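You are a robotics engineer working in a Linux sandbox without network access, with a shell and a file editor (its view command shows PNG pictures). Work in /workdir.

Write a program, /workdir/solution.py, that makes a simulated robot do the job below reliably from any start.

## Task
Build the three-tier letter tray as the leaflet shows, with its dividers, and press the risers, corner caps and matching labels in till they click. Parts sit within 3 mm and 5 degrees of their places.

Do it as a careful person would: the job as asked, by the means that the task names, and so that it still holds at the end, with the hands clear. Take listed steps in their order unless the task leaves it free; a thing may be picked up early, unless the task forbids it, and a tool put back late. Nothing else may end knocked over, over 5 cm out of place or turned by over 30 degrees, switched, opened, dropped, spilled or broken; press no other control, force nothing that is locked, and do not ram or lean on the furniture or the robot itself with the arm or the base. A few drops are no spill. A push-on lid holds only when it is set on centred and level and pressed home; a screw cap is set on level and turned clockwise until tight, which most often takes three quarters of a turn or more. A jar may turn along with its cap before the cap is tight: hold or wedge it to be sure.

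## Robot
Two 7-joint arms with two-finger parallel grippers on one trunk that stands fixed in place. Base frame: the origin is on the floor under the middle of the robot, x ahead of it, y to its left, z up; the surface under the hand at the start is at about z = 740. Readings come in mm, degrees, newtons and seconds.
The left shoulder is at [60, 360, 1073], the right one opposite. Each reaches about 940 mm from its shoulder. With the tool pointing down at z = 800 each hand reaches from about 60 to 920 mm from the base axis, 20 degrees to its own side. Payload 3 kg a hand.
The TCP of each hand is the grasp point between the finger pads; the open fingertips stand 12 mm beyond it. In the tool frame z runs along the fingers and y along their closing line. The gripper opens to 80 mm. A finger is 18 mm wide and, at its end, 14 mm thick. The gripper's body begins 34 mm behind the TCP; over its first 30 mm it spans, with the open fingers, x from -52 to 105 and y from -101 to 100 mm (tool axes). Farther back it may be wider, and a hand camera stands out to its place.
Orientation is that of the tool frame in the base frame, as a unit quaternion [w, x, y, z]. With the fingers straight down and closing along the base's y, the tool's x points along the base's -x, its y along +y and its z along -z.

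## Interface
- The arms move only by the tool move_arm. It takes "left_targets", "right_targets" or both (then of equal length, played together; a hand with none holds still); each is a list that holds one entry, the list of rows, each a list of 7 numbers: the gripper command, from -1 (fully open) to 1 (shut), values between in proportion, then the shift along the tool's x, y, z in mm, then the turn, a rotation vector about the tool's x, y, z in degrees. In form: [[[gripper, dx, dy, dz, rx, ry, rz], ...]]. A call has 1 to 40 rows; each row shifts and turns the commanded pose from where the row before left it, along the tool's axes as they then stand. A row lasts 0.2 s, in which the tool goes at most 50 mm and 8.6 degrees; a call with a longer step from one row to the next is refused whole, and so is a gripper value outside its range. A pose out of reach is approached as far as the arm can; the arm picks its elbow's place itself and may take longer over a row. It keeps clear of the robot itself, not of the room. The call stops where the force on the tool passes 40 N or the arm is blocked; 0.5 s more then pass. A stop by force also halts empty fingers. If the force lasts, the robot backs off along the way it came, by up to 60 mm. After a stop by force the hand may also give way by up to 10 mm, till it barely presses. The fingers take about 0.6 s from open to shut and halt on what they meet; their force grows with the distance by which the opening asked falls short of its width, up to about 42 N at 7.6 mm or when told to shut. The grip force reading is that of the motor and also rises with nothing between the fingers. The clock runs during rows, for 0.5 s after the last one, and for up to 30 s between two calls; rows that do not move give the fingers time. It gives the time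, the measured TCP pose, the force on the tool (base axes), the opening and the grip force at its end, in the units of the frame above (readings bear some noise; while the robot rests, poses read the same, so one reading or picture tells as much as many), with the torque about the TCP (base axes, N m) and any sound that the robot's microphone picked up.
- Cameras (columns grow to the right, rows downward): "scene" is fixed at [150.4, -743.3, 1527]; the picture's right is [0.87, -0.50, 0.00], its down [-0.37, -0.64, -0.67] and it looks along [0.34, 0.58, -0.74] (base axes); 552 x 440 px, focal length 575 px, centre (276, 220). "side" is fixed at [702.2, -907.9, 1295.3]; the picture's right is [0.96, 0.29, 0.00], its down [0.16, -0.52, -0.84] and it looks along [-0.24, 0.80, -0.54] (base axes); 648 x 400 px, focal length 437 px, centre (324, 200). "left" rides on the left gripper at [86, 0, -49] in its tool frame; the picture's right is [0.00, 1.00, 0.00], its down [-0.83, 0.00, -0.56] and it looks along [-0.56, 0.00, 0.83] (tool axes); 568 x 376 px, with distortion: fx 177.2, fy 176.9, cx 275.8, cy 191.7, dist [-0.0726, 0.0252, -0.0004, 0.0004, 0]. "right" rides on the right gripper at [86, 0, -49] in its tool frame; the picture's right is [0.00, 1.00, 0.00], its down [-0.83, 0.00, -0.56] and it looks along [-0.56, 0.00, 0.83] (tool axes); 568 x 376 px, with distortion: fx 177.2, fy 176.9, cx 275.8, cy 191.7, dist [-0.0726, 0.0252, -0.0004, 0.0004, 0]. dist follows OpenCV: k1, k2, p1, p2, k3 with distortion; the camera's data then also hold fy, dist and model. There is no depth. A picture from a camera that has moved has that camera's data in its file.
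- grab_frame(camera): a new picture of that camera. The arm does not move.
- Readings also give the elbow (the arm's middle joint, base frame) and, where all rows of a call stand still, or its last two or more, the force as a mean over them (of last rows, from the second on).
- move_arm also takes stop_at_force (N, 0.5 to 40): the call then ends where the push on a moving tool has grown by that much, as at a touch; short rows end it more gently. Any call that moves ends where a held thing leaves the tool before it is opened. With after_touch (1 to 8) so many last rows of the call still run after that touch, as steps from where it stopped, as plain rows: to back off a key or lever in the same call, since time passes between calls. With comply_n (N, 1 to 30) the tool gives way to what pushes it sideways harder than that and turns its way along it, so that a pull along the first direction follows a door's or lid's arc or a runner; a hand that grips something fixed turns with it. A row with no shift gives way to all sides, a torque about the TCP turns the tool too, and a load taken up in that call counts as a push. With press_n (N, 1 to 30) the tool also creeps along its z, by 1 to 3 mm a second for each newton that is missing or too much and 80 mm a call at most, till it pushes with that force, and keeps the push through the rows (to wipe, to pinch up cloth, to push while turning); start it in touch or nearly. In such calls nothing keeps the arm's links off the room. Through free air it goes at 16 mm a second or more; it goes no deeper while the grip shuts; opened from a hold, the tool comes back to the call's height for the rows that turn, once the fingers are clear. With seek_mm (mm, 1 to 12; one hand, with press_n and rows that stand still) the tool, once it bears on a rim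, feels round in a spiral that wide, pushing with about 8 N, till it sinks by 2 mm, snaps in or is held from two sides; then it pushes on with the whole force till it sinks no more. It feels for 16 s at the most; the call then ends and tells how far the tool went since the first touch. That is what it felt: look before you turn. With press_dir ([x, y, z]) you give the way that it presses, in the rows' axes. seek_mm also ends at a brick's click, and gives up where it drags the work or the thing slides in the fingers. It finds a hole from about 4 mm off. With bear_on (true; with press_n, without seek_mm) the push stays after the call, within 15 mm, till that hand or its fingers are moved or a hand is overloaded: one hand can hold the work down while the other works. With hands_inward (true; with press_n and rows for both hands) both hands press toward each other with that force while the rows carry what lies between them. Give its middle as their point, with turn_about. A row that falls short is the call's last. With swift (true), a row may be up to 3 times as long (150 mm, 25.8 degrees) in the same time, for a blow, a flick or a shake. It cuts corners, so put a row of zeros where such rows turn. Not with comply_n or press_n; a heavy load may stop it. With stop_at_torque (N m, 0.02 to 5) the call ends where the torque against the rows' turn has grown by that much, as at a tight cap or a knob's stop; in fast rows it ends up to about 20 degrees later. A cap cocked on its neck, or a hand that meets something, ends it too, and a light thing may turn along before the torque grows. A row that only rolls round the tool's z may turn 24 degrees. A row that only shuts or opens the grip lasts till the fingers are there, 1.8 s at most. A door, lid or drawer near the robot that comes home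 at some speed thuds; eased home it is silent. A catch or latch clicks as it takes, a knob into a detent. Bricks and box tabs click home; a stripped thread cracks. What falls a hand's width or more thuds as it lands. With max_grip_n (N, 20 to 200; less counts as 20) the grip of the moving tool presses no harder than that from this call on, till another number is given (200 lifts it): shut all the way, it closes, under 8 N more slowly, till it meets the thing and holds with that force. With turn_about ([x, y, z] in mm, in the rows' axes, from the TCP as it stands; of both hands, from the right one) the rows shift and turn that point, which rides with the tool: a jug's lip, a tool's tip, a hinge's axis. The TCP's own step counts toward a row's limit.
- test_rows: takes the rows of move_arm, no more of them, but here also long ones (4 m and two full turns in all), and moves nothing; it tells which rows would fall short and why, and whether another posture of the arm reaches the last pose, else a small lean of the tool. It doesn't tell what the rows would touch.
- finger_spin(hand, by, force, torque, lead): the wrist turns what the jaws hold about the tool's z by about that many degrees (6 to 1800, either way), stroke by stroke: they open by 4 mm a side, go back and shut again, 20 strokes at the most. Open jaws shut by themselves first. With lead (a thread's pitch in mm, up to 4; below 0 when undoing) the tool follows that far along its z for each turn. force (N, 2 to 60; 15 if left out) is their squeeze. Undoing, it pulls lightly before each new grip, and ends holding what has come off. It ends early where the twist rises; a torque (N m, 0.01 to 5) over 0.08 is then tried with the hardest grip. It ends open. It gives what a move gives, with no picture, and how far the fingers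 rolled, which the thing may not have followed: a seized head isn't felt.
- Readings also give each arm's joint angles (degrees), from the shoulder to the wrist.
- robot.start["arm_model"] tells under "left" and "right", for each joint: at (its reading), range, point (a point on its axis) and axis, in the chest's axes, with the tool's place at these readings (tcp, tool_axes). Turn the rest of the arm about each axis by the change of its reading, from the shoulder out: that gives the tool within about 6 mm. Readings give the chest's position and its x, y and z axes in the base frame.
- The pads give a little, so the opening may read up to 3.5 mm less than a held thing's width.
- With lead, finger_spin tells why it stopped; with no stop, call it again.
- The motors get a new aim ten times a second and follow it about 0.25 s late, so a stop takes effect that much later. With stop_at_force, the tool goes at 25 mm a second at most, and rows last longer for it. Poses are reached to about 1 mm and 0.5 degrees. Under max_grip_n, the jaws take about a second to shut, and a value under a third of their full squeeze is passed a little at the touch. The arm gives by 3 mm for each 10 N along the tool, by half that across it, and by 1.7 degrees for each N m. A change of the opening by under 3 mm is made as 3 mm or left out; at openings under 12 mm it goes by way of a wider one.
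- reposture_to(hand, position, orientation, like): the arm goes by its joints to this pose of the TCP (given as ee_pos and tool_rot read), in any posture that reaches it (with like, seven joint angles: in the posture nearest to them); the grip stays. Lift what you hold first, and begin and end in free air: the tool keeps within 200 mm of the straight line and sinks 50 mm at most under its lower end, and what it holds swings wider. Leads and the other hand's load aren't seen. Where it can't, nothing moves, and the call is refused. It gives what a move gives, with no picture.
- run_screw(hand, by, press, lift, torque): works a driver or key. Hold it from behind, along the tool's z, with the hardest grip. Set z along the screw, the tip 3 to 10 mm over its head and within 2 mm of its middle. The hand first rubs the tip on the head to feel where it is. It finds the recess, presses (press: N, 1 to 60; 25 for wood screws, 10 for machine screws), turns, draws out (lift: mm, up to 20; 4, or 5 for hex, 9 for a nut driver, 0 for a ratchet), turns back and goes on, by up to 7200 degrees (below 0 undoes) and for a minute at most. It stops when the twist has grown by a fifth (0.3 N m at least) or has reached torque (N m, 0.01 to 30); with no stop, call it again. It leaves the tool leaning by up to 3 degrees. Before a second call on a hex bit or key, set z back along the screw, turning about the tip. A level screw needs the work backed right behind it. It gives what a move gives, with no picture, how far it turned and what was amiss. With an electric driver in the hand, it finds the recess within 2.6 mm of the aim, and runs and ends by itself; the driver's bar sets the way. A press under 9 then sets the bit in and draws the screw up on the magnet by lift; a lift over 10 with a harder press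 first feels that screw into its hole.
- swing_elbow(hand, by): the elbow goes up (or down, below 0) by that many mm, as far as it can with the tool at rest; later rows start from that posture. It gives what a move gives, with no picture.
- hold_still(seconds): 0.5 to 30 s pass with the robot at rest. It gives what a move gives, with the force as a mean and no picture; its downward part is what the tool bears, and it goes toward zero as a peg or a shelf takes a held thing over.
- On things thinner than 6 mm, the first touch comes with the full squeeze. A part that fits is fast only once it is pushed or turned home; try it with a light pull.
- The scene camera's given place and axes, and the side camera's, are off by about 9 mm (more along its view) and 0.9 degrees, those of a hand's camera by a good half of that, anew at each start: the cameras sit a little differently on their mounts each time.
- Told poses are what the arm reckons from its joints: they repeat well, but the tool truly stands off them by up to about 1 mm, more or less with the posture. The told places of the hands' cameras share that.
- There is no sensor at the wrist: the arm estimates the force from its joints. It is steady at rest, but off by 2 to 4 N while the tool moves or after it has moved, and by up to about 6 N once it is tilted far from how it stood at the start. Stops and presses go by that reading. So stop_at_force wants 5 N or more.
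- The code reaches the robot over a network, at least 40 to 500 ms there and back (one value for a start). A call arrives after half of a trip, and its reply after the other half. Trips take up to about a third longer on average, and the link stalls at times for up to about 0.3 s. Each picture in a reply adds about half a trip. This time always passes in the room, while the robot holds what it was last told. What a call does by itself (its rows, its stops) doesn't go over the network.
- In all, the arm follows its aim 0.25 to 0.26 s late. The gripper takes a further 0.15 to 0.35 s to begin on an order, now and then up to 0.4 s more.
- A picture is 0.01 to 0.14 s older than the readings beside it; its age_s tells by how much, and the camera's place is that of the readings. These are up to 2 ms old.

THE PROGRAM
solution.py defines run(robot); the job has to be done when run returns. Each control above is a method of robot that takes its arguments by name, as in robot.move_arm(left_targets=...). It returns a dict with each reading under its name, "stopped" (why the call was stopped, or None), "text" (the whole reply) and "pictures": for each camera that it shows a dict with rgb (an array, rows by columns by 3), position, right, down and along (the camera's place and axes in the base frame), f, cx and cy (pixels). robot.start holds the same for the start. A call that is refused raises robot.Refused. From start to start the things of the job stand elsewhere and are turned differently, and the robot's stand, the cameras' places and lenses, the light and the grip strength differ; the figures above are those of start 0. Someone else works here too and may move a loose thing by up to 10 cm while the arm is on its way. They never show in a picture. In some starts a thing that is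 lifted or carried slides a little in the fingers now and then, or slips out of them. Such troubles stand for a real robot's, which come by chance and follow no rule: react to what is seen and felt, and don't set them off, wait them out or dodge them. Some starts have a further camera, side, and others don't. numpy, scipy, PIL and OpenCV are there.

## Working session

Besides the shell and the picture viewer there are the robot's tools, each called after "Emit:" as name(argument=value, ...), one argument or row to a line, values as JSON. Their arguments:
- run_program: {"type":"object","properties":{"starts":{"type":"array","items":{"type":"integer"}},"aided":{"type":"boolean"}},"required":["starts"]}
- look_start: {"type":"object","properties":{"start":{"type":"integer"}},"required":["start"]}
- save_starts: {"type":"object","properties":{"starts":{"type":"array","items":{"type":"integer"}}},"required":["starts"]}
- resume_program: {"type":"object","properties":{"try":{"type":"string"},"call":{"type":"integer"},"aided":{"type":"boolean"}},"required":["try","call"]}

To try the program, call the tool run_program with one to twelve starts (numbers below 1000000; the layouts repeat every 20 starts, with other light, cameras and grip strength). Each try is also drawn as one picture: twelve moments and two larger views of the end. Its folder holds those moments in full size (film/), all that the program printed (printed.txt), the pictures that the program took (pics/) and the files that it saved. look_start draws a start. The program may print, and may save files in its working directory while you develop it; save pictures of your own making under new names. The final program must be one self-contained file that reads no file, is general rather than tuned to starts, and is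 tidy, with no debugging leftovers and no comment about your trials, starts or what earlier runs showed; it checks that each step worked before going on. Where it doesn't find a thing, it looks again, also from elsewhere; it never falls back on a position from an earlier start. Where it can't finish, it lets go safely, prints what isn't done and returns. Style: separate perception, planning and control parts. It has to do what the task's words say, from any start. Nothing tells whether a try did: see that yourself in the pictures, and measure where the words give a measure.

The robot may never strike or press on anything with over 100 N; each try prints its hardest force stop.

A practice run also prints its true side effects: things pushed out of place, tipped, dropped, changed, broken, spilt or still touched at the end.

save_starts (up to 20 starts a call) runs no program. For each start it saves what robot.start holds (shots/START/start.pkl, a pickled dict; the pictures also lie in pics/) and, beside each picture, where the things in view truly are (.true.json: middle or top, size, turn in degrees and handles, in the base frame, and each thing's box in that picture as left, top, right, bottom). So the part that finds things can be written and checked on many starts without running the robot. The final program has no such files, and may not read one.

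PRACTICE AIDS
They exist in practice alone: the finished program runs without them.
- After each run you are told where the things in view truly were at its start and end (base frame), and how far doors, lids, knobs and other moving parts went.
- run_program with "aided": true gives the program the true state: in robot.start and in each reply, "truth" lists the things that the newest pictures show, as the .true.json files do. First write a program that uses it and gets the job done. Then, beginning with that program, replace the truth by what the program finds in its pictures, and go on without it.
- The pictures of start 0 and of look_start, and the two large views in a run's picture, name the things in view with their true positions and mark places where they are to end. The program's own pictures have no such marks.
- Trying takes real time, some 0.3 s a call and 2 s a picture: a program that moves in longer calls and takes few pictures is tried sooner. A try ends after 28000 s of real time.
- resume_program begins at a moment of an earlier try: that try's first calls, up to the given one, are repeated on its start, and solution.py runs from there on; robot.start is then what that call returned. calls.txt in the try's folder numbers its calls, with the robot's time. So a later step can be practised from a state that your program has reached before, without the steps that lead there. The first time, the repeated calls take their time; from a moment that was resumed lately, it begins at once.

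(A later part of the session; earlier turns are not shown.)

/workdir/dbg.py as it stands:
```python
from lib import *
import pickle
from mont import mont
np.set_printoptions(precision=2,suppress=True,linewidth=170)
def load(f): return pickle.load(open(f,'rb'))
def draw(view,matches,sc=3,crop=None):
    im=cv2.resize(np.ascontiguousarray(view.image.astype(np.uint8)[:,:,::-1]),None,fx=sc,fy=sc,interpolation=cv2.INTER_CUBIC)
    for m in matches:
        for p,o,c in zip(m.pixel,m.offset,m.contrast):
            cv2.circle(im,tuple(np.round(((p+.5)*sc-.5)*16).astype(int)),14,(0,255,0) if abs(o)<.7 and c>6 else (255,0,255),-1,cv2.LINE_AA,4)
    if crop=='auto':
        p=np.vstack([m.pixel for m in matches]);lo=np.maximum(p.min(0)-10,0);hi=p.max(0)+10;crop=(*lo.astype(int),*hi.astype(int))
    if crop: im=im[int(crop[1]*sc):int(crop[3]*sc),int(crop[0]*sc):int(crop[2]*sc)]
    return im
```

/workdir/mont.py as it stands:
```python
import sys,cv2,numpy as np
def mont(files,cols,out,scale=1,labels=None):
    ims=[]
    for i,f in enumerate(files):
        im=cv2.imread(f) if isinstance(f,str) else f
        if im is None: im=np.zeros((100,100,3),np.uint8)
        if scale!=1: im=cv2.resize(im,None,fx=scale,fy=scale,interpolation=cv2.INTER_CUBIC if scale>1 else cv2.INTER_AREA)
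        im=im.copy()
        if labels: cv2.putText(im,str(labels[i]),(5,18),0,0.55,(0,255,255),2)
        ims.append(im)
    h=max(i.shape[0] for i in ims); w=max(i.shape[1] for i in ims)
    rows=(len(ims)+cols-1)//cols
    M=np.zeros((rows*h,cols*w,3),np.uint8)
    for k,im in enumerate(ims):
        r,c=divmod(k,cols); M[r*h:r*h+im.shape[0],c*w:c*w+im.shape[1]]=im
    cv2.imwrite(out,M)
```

Emit:
run_program(
  starts=[0,2,3,4,5,6,7,8,9,10],
  aided=true,
)

```text
start 0: the program ran to its end; ended at 55 s after 36 calls; force stops 0; side effects: none; picture: runs/011_start0/film.png
truly, at the start (base frame, mm): teal letter tray middle [540.0, -30.0, 756.0], turned -90.0 degrees; orange letter tray middle [617.0, 400.0, 755.0], turned 33.0 degrees; cream letter tray middle [451.0, -414.0, 755.0], turned -173.0 degrees; tray divider middle [578.0, 177.0, 765.0], turned 0.0 degrees; tray divider middle [578.0, -237.0, 765.0], turned 0.0 degrees; aluminium riser middle [375.0, 123.0, 777.0], turned -90.0 degrees; aluminium riser middle [375.0, -183.0, 777.0], turned -90.0 degrees; aluminium riser middle [425.0, 123.0, 777.0], turned -90.0 degrees; aluminium riser middle [425.0, -183.0, 777.0], turned -90.0 degrees; teal label tab middle [372.0, 177.0, 760.0], turned 0.0 degrees; aluminium riser middle [475.0, 123.0, 777.0], turned -90.0 degrees; aluminium riser middle [475.0, -183.0, 777.0], turned -90.0 degrees; aluminium riser middle [525.0, 123.0, 777.0], turned -90.0 degrees; aluminium riser middle [525.0, -183.0, 777.0], turned -90.0 degrees; orange label tab middle [372.0, -237.0, 760.0], turned 0.0 degrees; corner cap middle [575.0, 123.0, 756.0], turned -90.0 degrees
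truly, at the end (base frame, mm): teal letter tray middle [540.0, -30.0, 756.0], turned -90.0 degrees; orange letter tray middle [617.0, 400.0, 755.0], turned 33.0 degrees; cream letter tray middle [451.0, -414.0, 755.0], turned -173.0 degrees; tray divider middle [578.0, 177.0, 765.0], turned 0.0 degrees; tray divider middle [578.0, -237.0, 765.0], turned 0.0 degrees; aluminium riser middle [375.0, 123.0, 777.0], turned -90.0 degrees; aluminium riser middle [375.0, -183.0, 777.0], turned -90.0 degrees; aluminium riser middle [425.0, 123.0, 777.0], turned -90.0 degrees; aluminium riser middle [425.0, -183.0, 777.0], turned -90.0 degrees; teal label tab middle [372.0, 177.0, 760.0], turned 0.0 degrees; aluminium riser middle [475.0, 123.0, 777.0], turned -90.0 degrees; aluminium riser middle [475.0, -183.0, 777.0], turned -90.0 degrees; aluminium riser middle [525.0, 123.0, 777.0], turned -90.0 degrees; aluminium riser middle [525.0, -183.0, 777.0], turned -90.0 degrees; orange label tab middle [372.0, -237.0, 760.0], turned 0.0 degrees; corner cap middle [575.0, 123.0, 756.0], turned -90.0 degrees

start 2: the program ran to its end; ended at 52 s after 36 calls; force stops 0; side effects: none; picture: runs/011_start2/film.png
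truly, at the start (base frame, mm): teal letter tray middle [490.0, 70.0, 756.0], turned -90.0 degrees; orange letter tray middle [507.0, 461.0, 755.0], turned -162.0 degrees; cream letter tray middle [503.0, -370.0, 755.0], turned 7.0 degrees; tray divider middle [534.0, 269.0, 765.0], turned -4.0 degrees; tray divider middle [528.0, -137.0, 765.0], turned 0.0 degrees; aluminium riser middle [327.0, 229.0, 777.0], turned -94.0 degrees; aluminium riser middle [325.0, -83.0, 777.0], turned -90.0 degrees; aluminium riser middle [377.0, 225.0, 777.0], turned -94.0 degrees; aluminium riser middle [375.0, -83.0, 777.0], turned -90.0 degrees; teal label tab middle [328.0, 283.0, 760.0], turned -4.0 degrees; aluminium riser middle [427.0, 222.0, 777.0], turned -94.0 degrees; aluminium riser middle [425.0, -83.0, 777.0], turned -90.0 degrees; aluminium riser middle [477.0, 218.0, 777.0], turned -94.0 degrees; aluminium riser middle [475.0, -83.0, 777.0], turned -90.0 degrees; orange label tab middle [322.0, -137.0, 760.0], turned 0.0 degrees; corner cap middle [527.0, 215.0, 756.0], turned -94.0 degrees
truly, at the end (base frame, mm): teal letter tray middle [490.0, 70.0, 756.0], turned -90.0 degrees; orange letter tray middle [507.0, 461.0, 755.0], turned -162.0 degrees; cream letter tray middle [503.0, -370.0, 755.0], turned 7.0 degrees; tray divider middle [534.0, 269.0, 765.0], turned -4.0 degrees; tray divider middle [528.0, -137.0, 765.0], turned 0.0 degrees; aluminium riser middle [327.0, 229.0, 777.0], turned -94.0 degrees; aluminium riser middle [325.0, -83.0, 777.0], turned -90.0 degrees; aluminium riser middle [377.0, 225.0, 777.0], turned -94.0 degrees; aluminium riser middle [375.0, -83.0, 777.0], turned -90.0 degrees; teal label tab middle [328.0, 283.0, 760.0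], turned -4.0 degrees; aluminium riser middle [427.0, 222.0, 777.0], turned -94.0 degrees; aluminium riser middle [425.0, -83.0, 777.0], turned -90.0 degrees; aluminium riser middle [477.0, 218.0, 777.0], turned -94.0 degrees; aluminium riser middle [475.0, -83.0, 777.0], turned -90.0 degrees; orange label tab middle [322.0, -137.0, 760.0], turned 0.0 degrees; corner cap middle [527.0, 215.0, 756.0], turned -94.0 degrees

start 3: the program ran to its end; ended at 45 s after 36 calls; force stops 0; side effects: none; picture: runs/011_start3/film.png
truly, at the start (base frame, mm): teal letter tray middle [527.0, -24.0, 756.0], turned -93.0 degrees; orange letter tray middle [647.0, 389.0, 755.0], turned -72.0 degrees; cream letter tray middle [476.0, -473.0, 755.0], turned 113.0 degrees; tray divider middle [589.0, 171.0, 765.0], turned 0.0 degrees; tray divider middle [582.0, -226.0, 765.0], turned 0.0 degrees; aluminium riser middle [386.0, 119.0, 777.0], turned -90.0 degrees; aluminium riser middle [380.0, -172.0, 777.0], turned -90.0 degrees; aluminium riser middle [436.0, 118.0, 777.0], turned -90.0 degrees; aluminium riser middle [430.0, -172.0, 777.0], turned -90.0 degrees; teal label tab middle [383.0, 173.0, 760.0], turned 0.0 degrees; aluminium riser middle [486.0, 118.0, 777.0], turned -90.0 degrees; aluminium riser middle [480.0, -172.0, 777.0], turned -90.0 degrees; aluminium riser middle [536.0, 117.0, 777.0], turned -90.0 degrees; aluminium riser middle [530.0, -172.0, 777.0], turned -90.0 degrees; orange label tab middle [376.0, -226.0, 760.0], turned 0.0 degrees; corner cap middle [552.0, 211.0, 749.0], turned 59.0 degrees
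truly, at the end (base frame, mm): teal letter tray middle [527.0, -24.0, 756.0], turned -93.0 degrees; orange letter tray middle [647.0, 389.0, 755.0], turned -72.0 degrees; cream letter tray middle [476.0, -473.0, 755.0], turned 113.0 degrees; tray divider middle [589.0, 171.0, 765.0], turned 0.0 degrees; tray divider middle [582.0, -226.0, 765.0], turned 0.0 degrees; aluminium riser middle [386.0, 119.0, 777.0], turned -90.0 degrees; aluminium riser middle [380.0, -172.0, 777.0], turned -90.0 degrees; aluminium riser middle [436.0, 118.0, 777.0], turned -90.0 degrees; aluminium riser middle [430.0, -172.0, 777.0], turned -90.0 degrees; teal label tab middle [383.0, 173.0, 760.0], turned 0.0 degrees; aluminium riser middle [486.0, 118.0, 777.0], turned -90.0 degrees; aluminium riser middle [480.0, -172.0, 777.0], turned -90.0 degrees; aluminium riser middle [536.0, 117.0, 777.0], turned -90.0 degrees; aluminium riser middle [530.0, -172.0, 777.0], turned -90.0 degrees; orange label tab middle [376.0, -226.0, 760.0], turned 0.0 degrees; corner cap middle [552.0, 211.0, 749.0], turned 59.0 degrees

start 4: the program ran to its end; ended at 43 s after 36 calls; force stops 0; side effects: none; picture: runs/011_start4/film.png
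truly, at the start (base frame, mm): teal letter tray middle [490.0, 70.0, 756.0], turned -90.0 degrees; orange letter tray middle [493.0, 456.0, 755.0], turned -92.0 degrees; cream letter tray middle [458.0, -336.0, 755.0], turned -7.0 degrees; tray divider middle [534.0, 260.0, 765.0], turned 1.0 degrees; tray divider middle [528.0, -137.0, 765.0], turned 0.0 degrees; aluminium riser middle [332.0, 202.0, 777.0], turned -89.0 degrees; aluminium riser middle [325.0, -83.0, 777.0], turned -90.0 degrees; aluminium riser middle [382.0, 203.0, 777.0], turned -89.0 degrees; aluminium riser middle [375.0, -83.0, 777.0], turned -90.0 degrees; teal label tab middle [328.0, 256.0, 760.0], turned 1.0 degrees; aluminium riser middle [432.0, 204.0, 777.0], turned -89.0 degrees; aluminium riser middle [425.0, -83.0, 777.0], turned -90.0 degrees; aluminium riser middle [482.0, 205.0, 777.0], turned -89.0 degrees; aluminium riser middle [475.0, -83.0, 777.0], turned -90.0 degrees; orange label tab middle [322.0, -137.0, 760.0], turned 0.0 degrees; corner cap middle [524.0, 325.0, 749.0], turned -96.0 degrees
truly, at the end (base frame, mm): teal letter tray middle [490.0, 70.0, 756.0], turned -90.0 degrees; orange letter tray middle [493.0, 456.0, 755.0], turned -92.0 degrees; cream letter tray middle [458.0, -336.0, 755.0], turned -7.0 degrees; tray divider middle [534.0, 260.0, 765.0], turned 1.0 degrees; tray divider middle [528.0, -137.0, 765.0], turned 0.0 degrees; aluminium riser middle [332.0, 202.0, 777.0], turned -89.0 degrees; aluminium riser middle [325.0, -83.0, 777.0], turned -90.0 degrees; aluminium riser middle [382.0, 203.0, 777.0], turned -89.0 degrees; aluminium riser middle [375.0, -83.0, 777.0], turned -90.0 degrees; teal label tab middle [328.0, 256.0, 760.0],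 turned 1.0 degrees; aluminium riser middle [432.0, 204.0, 777.0], turned -89.0 degrees; aluminium riser middle [425.0, -83.0, 777.0], turned -90.0 degrees; aluminium riser middle [482.0, 205.0, 777.0], turned -89.0 degrees; aluminium riser middle [475.0, -83.0, 777.0], turned -90.0 degrees; orange label tab middle [322.0, -137.0, 760.0], turned 0.0 degrees; corner cap middle [524.0, 325.0, 749.0], turned -96.0 degrees

start 5: the program ran to its end; ended at 43 s after 36 calls; force stops 0; side effects: none; picture: runs/011_start5/film.png
truly, at the start (base frame, mm): teal letter tray middle [490.0, 20.0, 756.0], turned -90.0 degrees; orange letter tray middle [478.0, 436.0, 755.0], turned 33.0 degrees; cream letter tray middle [410.0, -366.0, 755.0], turned -74.0 degrees; tray divider middle [534.0, 208.0, 765.0], turned -2.0 degrees; tray divider middle [528.0, -187.0, 765.0], turned 0.0 degrees; aluminium riser middle [330.0, 161.0, 777.0], turned -92.0 degrees; aluminium riser middle [325.0, -133.0, 777.0], turned -90.0 degrees; aluminium riser middle [380.0, 159.0, 777.0], turned -92.0 degrees; aluminium riser middle [375.0, -133.0, 777.0], turned -90.0 degrees; teal label tab middle [328.0, 215.0, 760.0], turned -2.0 degrees; aluminium riser middle [429.0, 158.0, 777.0], turned -92.0 degrees; aluminium riser middle [425.0, -133.0, 777.0], turned -90.0 degrees; aluminium riser middle [479.0, 156.0, 777.0], turned -92.0 degrees; aluminium riser middle [475.0, -133.0, 777.0], turned -90.0 degrees; orange label tab middle [322.0, -187.0, 760.0], turned 0.0 degrees; corner cap middle [440.0, 257.0, 749.0], turned -40.0 degrees
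truly, at the end (base frame, mm): teal letter tray middle [490.0, 20.0, 756.0], turned -90.0 degrees; orange letter tray middle [478.0, 436.0, 755.0], turned 33.0 degrees; cream letter tray middle [410.0, -366.0, 755.0], turned -74.0 degrees; tray divider middle [534.0, 208.0, 765.0], turned -2.0 degrees; tray divider middle [528.0, -187.0, 765.0], turned 0.0 degrees; aluminium riser middle [330.0, 161.0, 777.0], turned -92.0 degrees; aluminium riser middle [325.0, -133.0, 777.0], turned -90.0 degrees; aluminium riser middle [380.0, 159.0, 777.0], turned -92.0 degrees; aluminium riser middle [375.0, -133.0, 777.0], turned -90.0 degrees; teal label tab middle [328.0, 215.0, 760.0], turned -2.0 degrees; aluminium riser middle [429.0, 158.0, 777.0], turned -92.0 degrees; aluminium riser middle [425.0, -133.0, 777.0], turned -90.0 degrees; aluminium riser middle [479.0, 156.0, 777.0], turned -92.0 degrees; aluminium riser middle [475.0, -133.0, 777.0], turned -90.0 degrees; orange label tab middle [322.0, -187.0, 760.0], turned 0.0 degrees; corner cap middle [440.0, 257.0, 749.0], turned -40.0 degrees

start 6: the program ran to its end; ended at 41 s after 36 calls; force stops 0; side effects: none; picture: runs/011_start6/film.png
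truly, at the start (base frame, mm): teal letter tray middle [490.0, 20.0, 756.0], turned -87.0 degrees; orange letter tray middle [504.0, 480.0, 755.0], turned 130.0 degrees; cream letter tray middle [439.0, -376.0, 755.0], turned 74.0 degrees; tray divider middle [527.0, 230.0, 765.0], turned 1.0 degrees; tray divider middle [528.0, -187.0, 765.0], turned 0.0 degrees; aluminium riser middle [325.0, 174.0, 777.0], turned -89.0 degrees; aluminium riser middle [325.0, -133.0, 777.0], turned -90.0 degrees; aluminium riser middle [375.0, 174.0, 777.0], turned -89.0 degrees; aluminium riser middle [375.0, -133.0, 777.0], turned -90.0 degrees; teal label tab middle [321.0, 228.0, 760.0], turned 1.0 degrees; aluminium riser middle [425.0, 175.0, 777.0], turned -89.0 degrees; aluminium riser middle [425.0, -133.0, 777.0], turned -90.0 degrees; aluminium riser middle [475.0, 176.0, 777.0], turned -89.0 degrees; aluminium riser middle [475.0, -133.0, 777.0], turned -90.0 degrees; orange label tab middle [322.0, -187.0, 760.0], turned 0.0 degrees; corner cap middle [454.0, 285.0, 749.0], turned 38.0 degrees
truly, at the end (base frame, mm): teal letter tray middle [490.0, 20.0, 756.0], turned -87.0 degrees; orange letter tray middle [504.0, 480.0, 755.0], turned 130.0 degrees; cream letter tray middle [439.0, -376.0, 755.0], turned 74.0 degrees; tray divider middle [527.0, 230.0, 765.0], turned 1.0 degrees; tray divider middle [528.0, -187.0, 765.0], turned 0.0 degrees; aluminium riser middle [325.0, 174.0, 777.0], turned -89.0 degrees; aluminium riser middle [325.0, -133.0, 777.0], turned -90.0 degrees; aluminium riser middle [375.0, 174.0, 777.0], turned -89.0 degrees; aluminium riser middle [375.0, -133.0, 777.0], turned -90.0 degrees; teal label tab middle [321.0, 228.0, 760.0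], turned 1.0 degrees; aluminium riser middle [425.0, 175.0, 777.0], turned -89.0 degrees; aluminium riser middle [425.0, -133.0, 777.0], turned -90.0 degrees; aluminium riser middle [475.0, 176.0, 777.0], turned -89.0 degrees; aluminium riser middle [475.0, -133.0, 777.0], turned -90.0 degrees; orange label tab middle [322.0, -187.0, 760.0], turned 0.0 degrees; corner cap middle [454.0, 285.0, 749.0], turned 38.0 degrees

start 7: the program ran to its end; ended at 44 s after 36 calls; force stops 0; side effects: none; picture: runs/011_start7/film.png
truly, at the start (base frame, mm): teal letter tray middle [485.0, -39.0, 756.0], turned -91.0 degrees; orange letter tray middle [587.0, 362.0, 755.0], turned 69.0 degrees; cream letter tray middle [487.0, -444.0, 755.0], turned 92.0 degrees; tray divider middle [528.0, 177.0, 765.0], turned 0.0 degrees; tray divider middle [528.0, -237.0, 765.0], turned 0.0 degrees; aluminium riser middle [325.0, 123.0, 777.0], turned -90.0 degrees; aluminium riser middle [325.0, -183.0, 777.0], turned -90.0 degrees; aluminium riser middle [375.0, 123.0, 777.0], turned -90.0 degrees; aluminium riser middle [375.0, -183.0, 777.0], turned -90.0 degrees; teal label tab middle [322.0, 177.0, 760.0], turned 0.0 degrees; aluminium riser middle [425.0, 123.0, 777.0], turned -90.0 degrees; aluminium riser middle [425.0, -183.0, 777.0], turned -90.0 degrees; aluminium riser middle [475.0, 123.0, 777.0], turned -90.0 degrees; aluminium riser middle [475.0, -183.0, 777.0], turned -90.0 degrees; orange label tab middle [322.0, -237.0, 760.0], turned 0.0 degrees; corner cap middle [525.0, 123.0, 756.0], turned -90.0 degrees
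truly, at the end (base frame, mm): teal letter tray middle [485.0, -39.0, 756.0], turned -91.0 degrees; orange letter tray middle [587.0, 362.0, 755.0], turned 69.0 degrees; cream letter tray middle [487.0, -444.0, 755.0], turned 92.0 degrees; tray divider middle [528.0, 177.0, 765.0], turned 0.0 degrees; tray divider middle [528.0, -237.0, 765.0], turned 0.0 degrees; aluminium riser middle [325.0, 123.0, 777.0], turned -90.0 degrees; aluminium riser middle [325.0, -183.0, 777.0], turned -90.0 degrees; aluminium riser middle [375.0, 123.0, 777.0], turned -90.0 degrees; aluminium riser middle [375.0, -183.0, 777.0], turned -90.0 degrees; teal label tab middle [322.0, 177.0, 760.0], turned 0.0 degrees; aluminium riser middle [425.0, 123.0, 777.0], turned -90.0 degrees; aluminium riser middle [425.0, -183.0, 777.0], turned -90.0 degrees; aluminium riser middle [475.0, 123.0, 777.0], turned -90.0 degrees; aluminium riser middle [475.0, -183.0, 777.0], turned -90.0 degrees; orange label tab middle [322.0, -237.0, 760.0], turned 0.0 degrees; corner cap middle [525.0, 123.0, 756.0], turned -90.0 degrees

start 8: the program ran to its end; ended at 57 s after 36 calls; force stops 0; side effects: none; picture: runs/011_start8/film.png
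truly, at the start (base frame, mm): teal letter tray middle [490.0, 70.0, 756.0], turned -90.0 degrees; orange letter tray middle [511.0, 505.0, 755.0], turned 71.0 degrees; cream letter tray middle [427.0, -389.0, 755.0], turned 122.0 degrees; tray divider middle [528.0, 277.0, 765.0], turned 0.0 degrees; tray divider middle [528.0, -137.0, 765.0], turned 0.0 degrees; aluminium riser middle [325.0, 223.0, 777.0], turned -90.0 degrees; aluminium riser middle [325.0, -83.0, 777.0], turned -90.0 degrees; aluminium riser middle [375.0, 223.0, 777.0], turned -90.0 degrees; aluminium riser middle [375.0, -83.0, 777.0], turned -90.0 degrees; teal label tab middle [322.0, 277.0, 760.0], turned 0.0 degrees; aluminium riser middle [425.0, 223.0, 777.0], turned -90.0 degrees; aluminium riser middle [425.0, -83.0, 777.0], turned -90.0 degrees; aluminium riser middle [475.0, 223.0, 777.0], turned -90.0 degrees; aluminium riser middle [475.0, -83.0, 777.0], turned -90.0 degrees; orange label tab middle [322.0, -137.0, 760.0], turned 0.0 degrees; corner cap middle [508.0, 322.0, 749.0], turned -95.0 degrees
truly, at the end (base frame, mm): teal letter tray middle [490.0, 70.0, 756.0], turned -90.0 degrees; orange letter tray middle [511.0, 505.0, 755.0], turned 71.0 degrees; cream letter tray middle [427.0, -389.0, 755.0], turned 122.0 degrees; tray divider middle [528.0, 277.0, 765.0], turned 0.0 degrees; tray divider middle [528.0, -137.0, 765.0], turned 0.0 degrees; aluminium riser middle [325.0, 223.0, 777.0], turned -90.0 degrees; aluminium riser middle [325.0, -83.0, 777.0], turned -90.0 degrees; aluminium riser middle [375.0, 223.0, 777.0], turned -90.0 degrees; aluminium riser middle [375.0, -83.0, 777.0], turned -90.0 degrees; teal label tab middle [322.0, 277.0, 760.0],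 turned 0.0 degrees; aluminium riser middle [425.0, 223.0, 777.0], turned -90.0 degrees; aluminium riser middle [425.0, -83.0, 777.0], turned -90.0 degrees; aluminium riser middle [475.0, 223.0, 777.0], turned -90.0 degrees; aluminium riser middle [475.0, -83.0, 777.0], turned -90.0 degrees; orange label tab middle [322.0, -137.0, 760.0], turned 0.0 degrees; corner cap middle [508.0, 322.0, 749.0], turned -95.0 degrees

start 9: the program ran to its end; ended at 44 s after 36 calls; force stops 0; side effects: none; picture: runs/011_start9/film.png
truly, at the start (base frame, mm): teal letter tray middle [490.0, -30.0, 756.0], turned -90.0 degrees; orange letter tray middle [457.0, 380.0, 755.0], turned 120.0 degrees; cream letter tray middle [470.0, -436.0, 755.0], turned -2.0 degrees; tray divider middle [529.0, 162.0, 765.0], turned -2.0 degrees; tray divider middle [528.0, -237.0, 765.0], turned 0.0 degrees; aluminium riser middle [324.0, 115.0, 777.0], turned -92.0 degrees; aluminium riser middle [325.0, -183.0, 777.0], turned -90.0 degrees; aluminium riser middle [374.0, 113.0, 777.0], turned -92.0 degrees; aluminium riser middle [375.0, -183.0, 777.0], turned -90.0 degrees; teal label tab middle [323.0, 169.0, 760.0], turned -2.0 degrees; aluminium riser middle [424.0, 112.0, 777.0], turned -92.0 degrees; aluminium riser middle [425.0, -183.0, 777.0], turned -90.0 degrees; aluminium riser middle [474.0, 110.0, 777.0], turned -92.0 degrees; aluminium riser middle [475.0, -183.0, 777.0], turned -90.0 degrees; orange label tab middle [322.0, -237.0, 760.0], turned 0.0 degrees; corner cap middle [524.0, 109.0, 756.0], turned -92.0 degrees
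truly, at the end (base frame, mm): teal letter tray middle [490.0, -30.0, 756.0], turned -90.0 degrees; orange letter tray middle [457.0, 380.0, 755.0], turned 120.0 degrees; cream letter tray middle [470.0, -436.0, 755.0], turned -2.0 degrees; tray divider middle [529.0, 162.0, 765.0], turned -2.0 degrees; tray divider middle [528.0, -237.0, 765.0], turned 0.0 degrees; aluminium riser middle [324.0, 115.0, 777.0], turned -92.0 degrees; aluminium riser middle [325.0, -183.0, 777.0], turned -90.0 degrees; aluminium riser middle [374.0, 113.0, 777.0], turned -92.0 degrees; aluminium riser middle [375.0, -183.0, 777.0], turned -90.0 degrees; teal label tab middle [323.0, 169.0, 760.0], turned -2.0 degrees; aluminium riser middle [424.0, 112.0, 777.0], turned -92.0 degrees; aluminium riser middle [425.0, -183.0, 777.0], turned -90.0 degrees; aluminium riser middle [474.0, 110.0, 777.0], turned -92.0 degrees; aluminium riser middle [475.0, -183.0, 777.0], turned -90.0 degrees; orange label tab middle [322.0, -237.0, 760.0], turned 0.0 degrees; corner cap middle [524.0, 109.0, 756.0], turned -92.0 degrees

start 10: the program ran to its end; ended at 42 s after 36 calls; force stops 0; side effects: none; picture: runs/011_start10/film.png
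truly, at the start (base frame, mm): teal letter tray middle [519.0, 16.0, 756.0], turned -81.0 degrees; orange letter tray middle [577.0, 415.0, 755.0], turned -109.0 degrees; cream letter tray middle [432.0, -450.0, 755.0], turned -8.0 degrees; tray divider middle [528.0, 227.0, 765.0], turned 0.0 degrees; tray divider middle [528.0, -187.0, 765.0], turned 0.0 degrees; aluminium riser middle [325.0, 173.0, 777.0], turned -90.0 degrees; aluminium riser middle [325.0, -133.0, 777.0], turned -90.0 degrees; aluminium riser middle [375.0, 173.0, 777.0], turned -90.0 degrees; aluminium riser middle [375.0, -133.0, 777.0], turned -90.0 degrees; teal label tab middle [322.0, 227.0, 760.0], turned 0.0 degrees; aluminium riser middle [425.0, 173.0, 777.0], turned -90.0 degrees; aluminium riser middle [425.0, -133.0, 777.0], turned -90.0 degrees; aluminium riser middle [475.0, 173.0, 777.0], turned -90.0 degrees; aluminium riser middle [475.0, -133.0, 777.0], turned -90.0 degrees; orange label tab middle [322.0, -187.0, 760.0], turned 0.0 degrees; corner cap middle [507.0, 255.0, 749.0], turned -63.0 degrees
truly, at the end (base frame, mm): teal letter tray middle [519.0, 16.0, 756.0], turned -81.0 degrees; orange letter tray middle [577.0, 415.0, 755.0], turned -109.0 degrees; cream letter tray middle [432.0, -450.0, 755.0], turned -8.0 degrees; tray divider middle [528.0, 227.0, 765.0], turned 0.0 degrees; tray divider middle [528.0, -187.0, 765.0], turned 0.0 degrees; aluminium riser middle [325.0, 173.0, 777.0], turned -90.0 degrees; aluminium riser middle [325.0, -133.0, 777.0], turned -90.0 degrees; aluminium riser middle [375.0, 173.0, 777.0], turned -90.0 degrees; aluminium riser middle [375.0, -133.0, 777.0], turned -90.0 degrees; teal label tab middle [322.0, 227.0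, 760.0], turned 0.0 degrees; aluminium riser middle [425.0, 173.0, 777.0], turned -90.0 degrees; aluminium riser middle [425.0, -133.0, 777.0], turned -90.0 degrees; aluminium riser middle [475.0, 173.0, 777.0], turned -90.0 degrees; aluminium riser middle [475.0, -133.0, 777.0], turned -90.0 degrees; orange label tab middle [322.0, -187.0, 760.0], turned 0.0 degrees; corner cap middle [507.0, 255.0, 749.0], turned -63.0 degrees
```

```bash
cd /workdir && mkdir -p sv && cp runs/010_start1/survey.pkl sv/1.pkl && for i in 0 2 3 4 5 6 7 8 9 10; do cp runs/011_start$i/survey.pkl sv/$i.pkl; done; python - <<'E'
from dbg import *
d=load('sv/10.pkl')
mont([d[s][i]['pic']['rgb'][:,:,::-1] for s in ('left','right') for i in (0,2,3)],3,'v/a.png')
E
```

```text
(no output)
```

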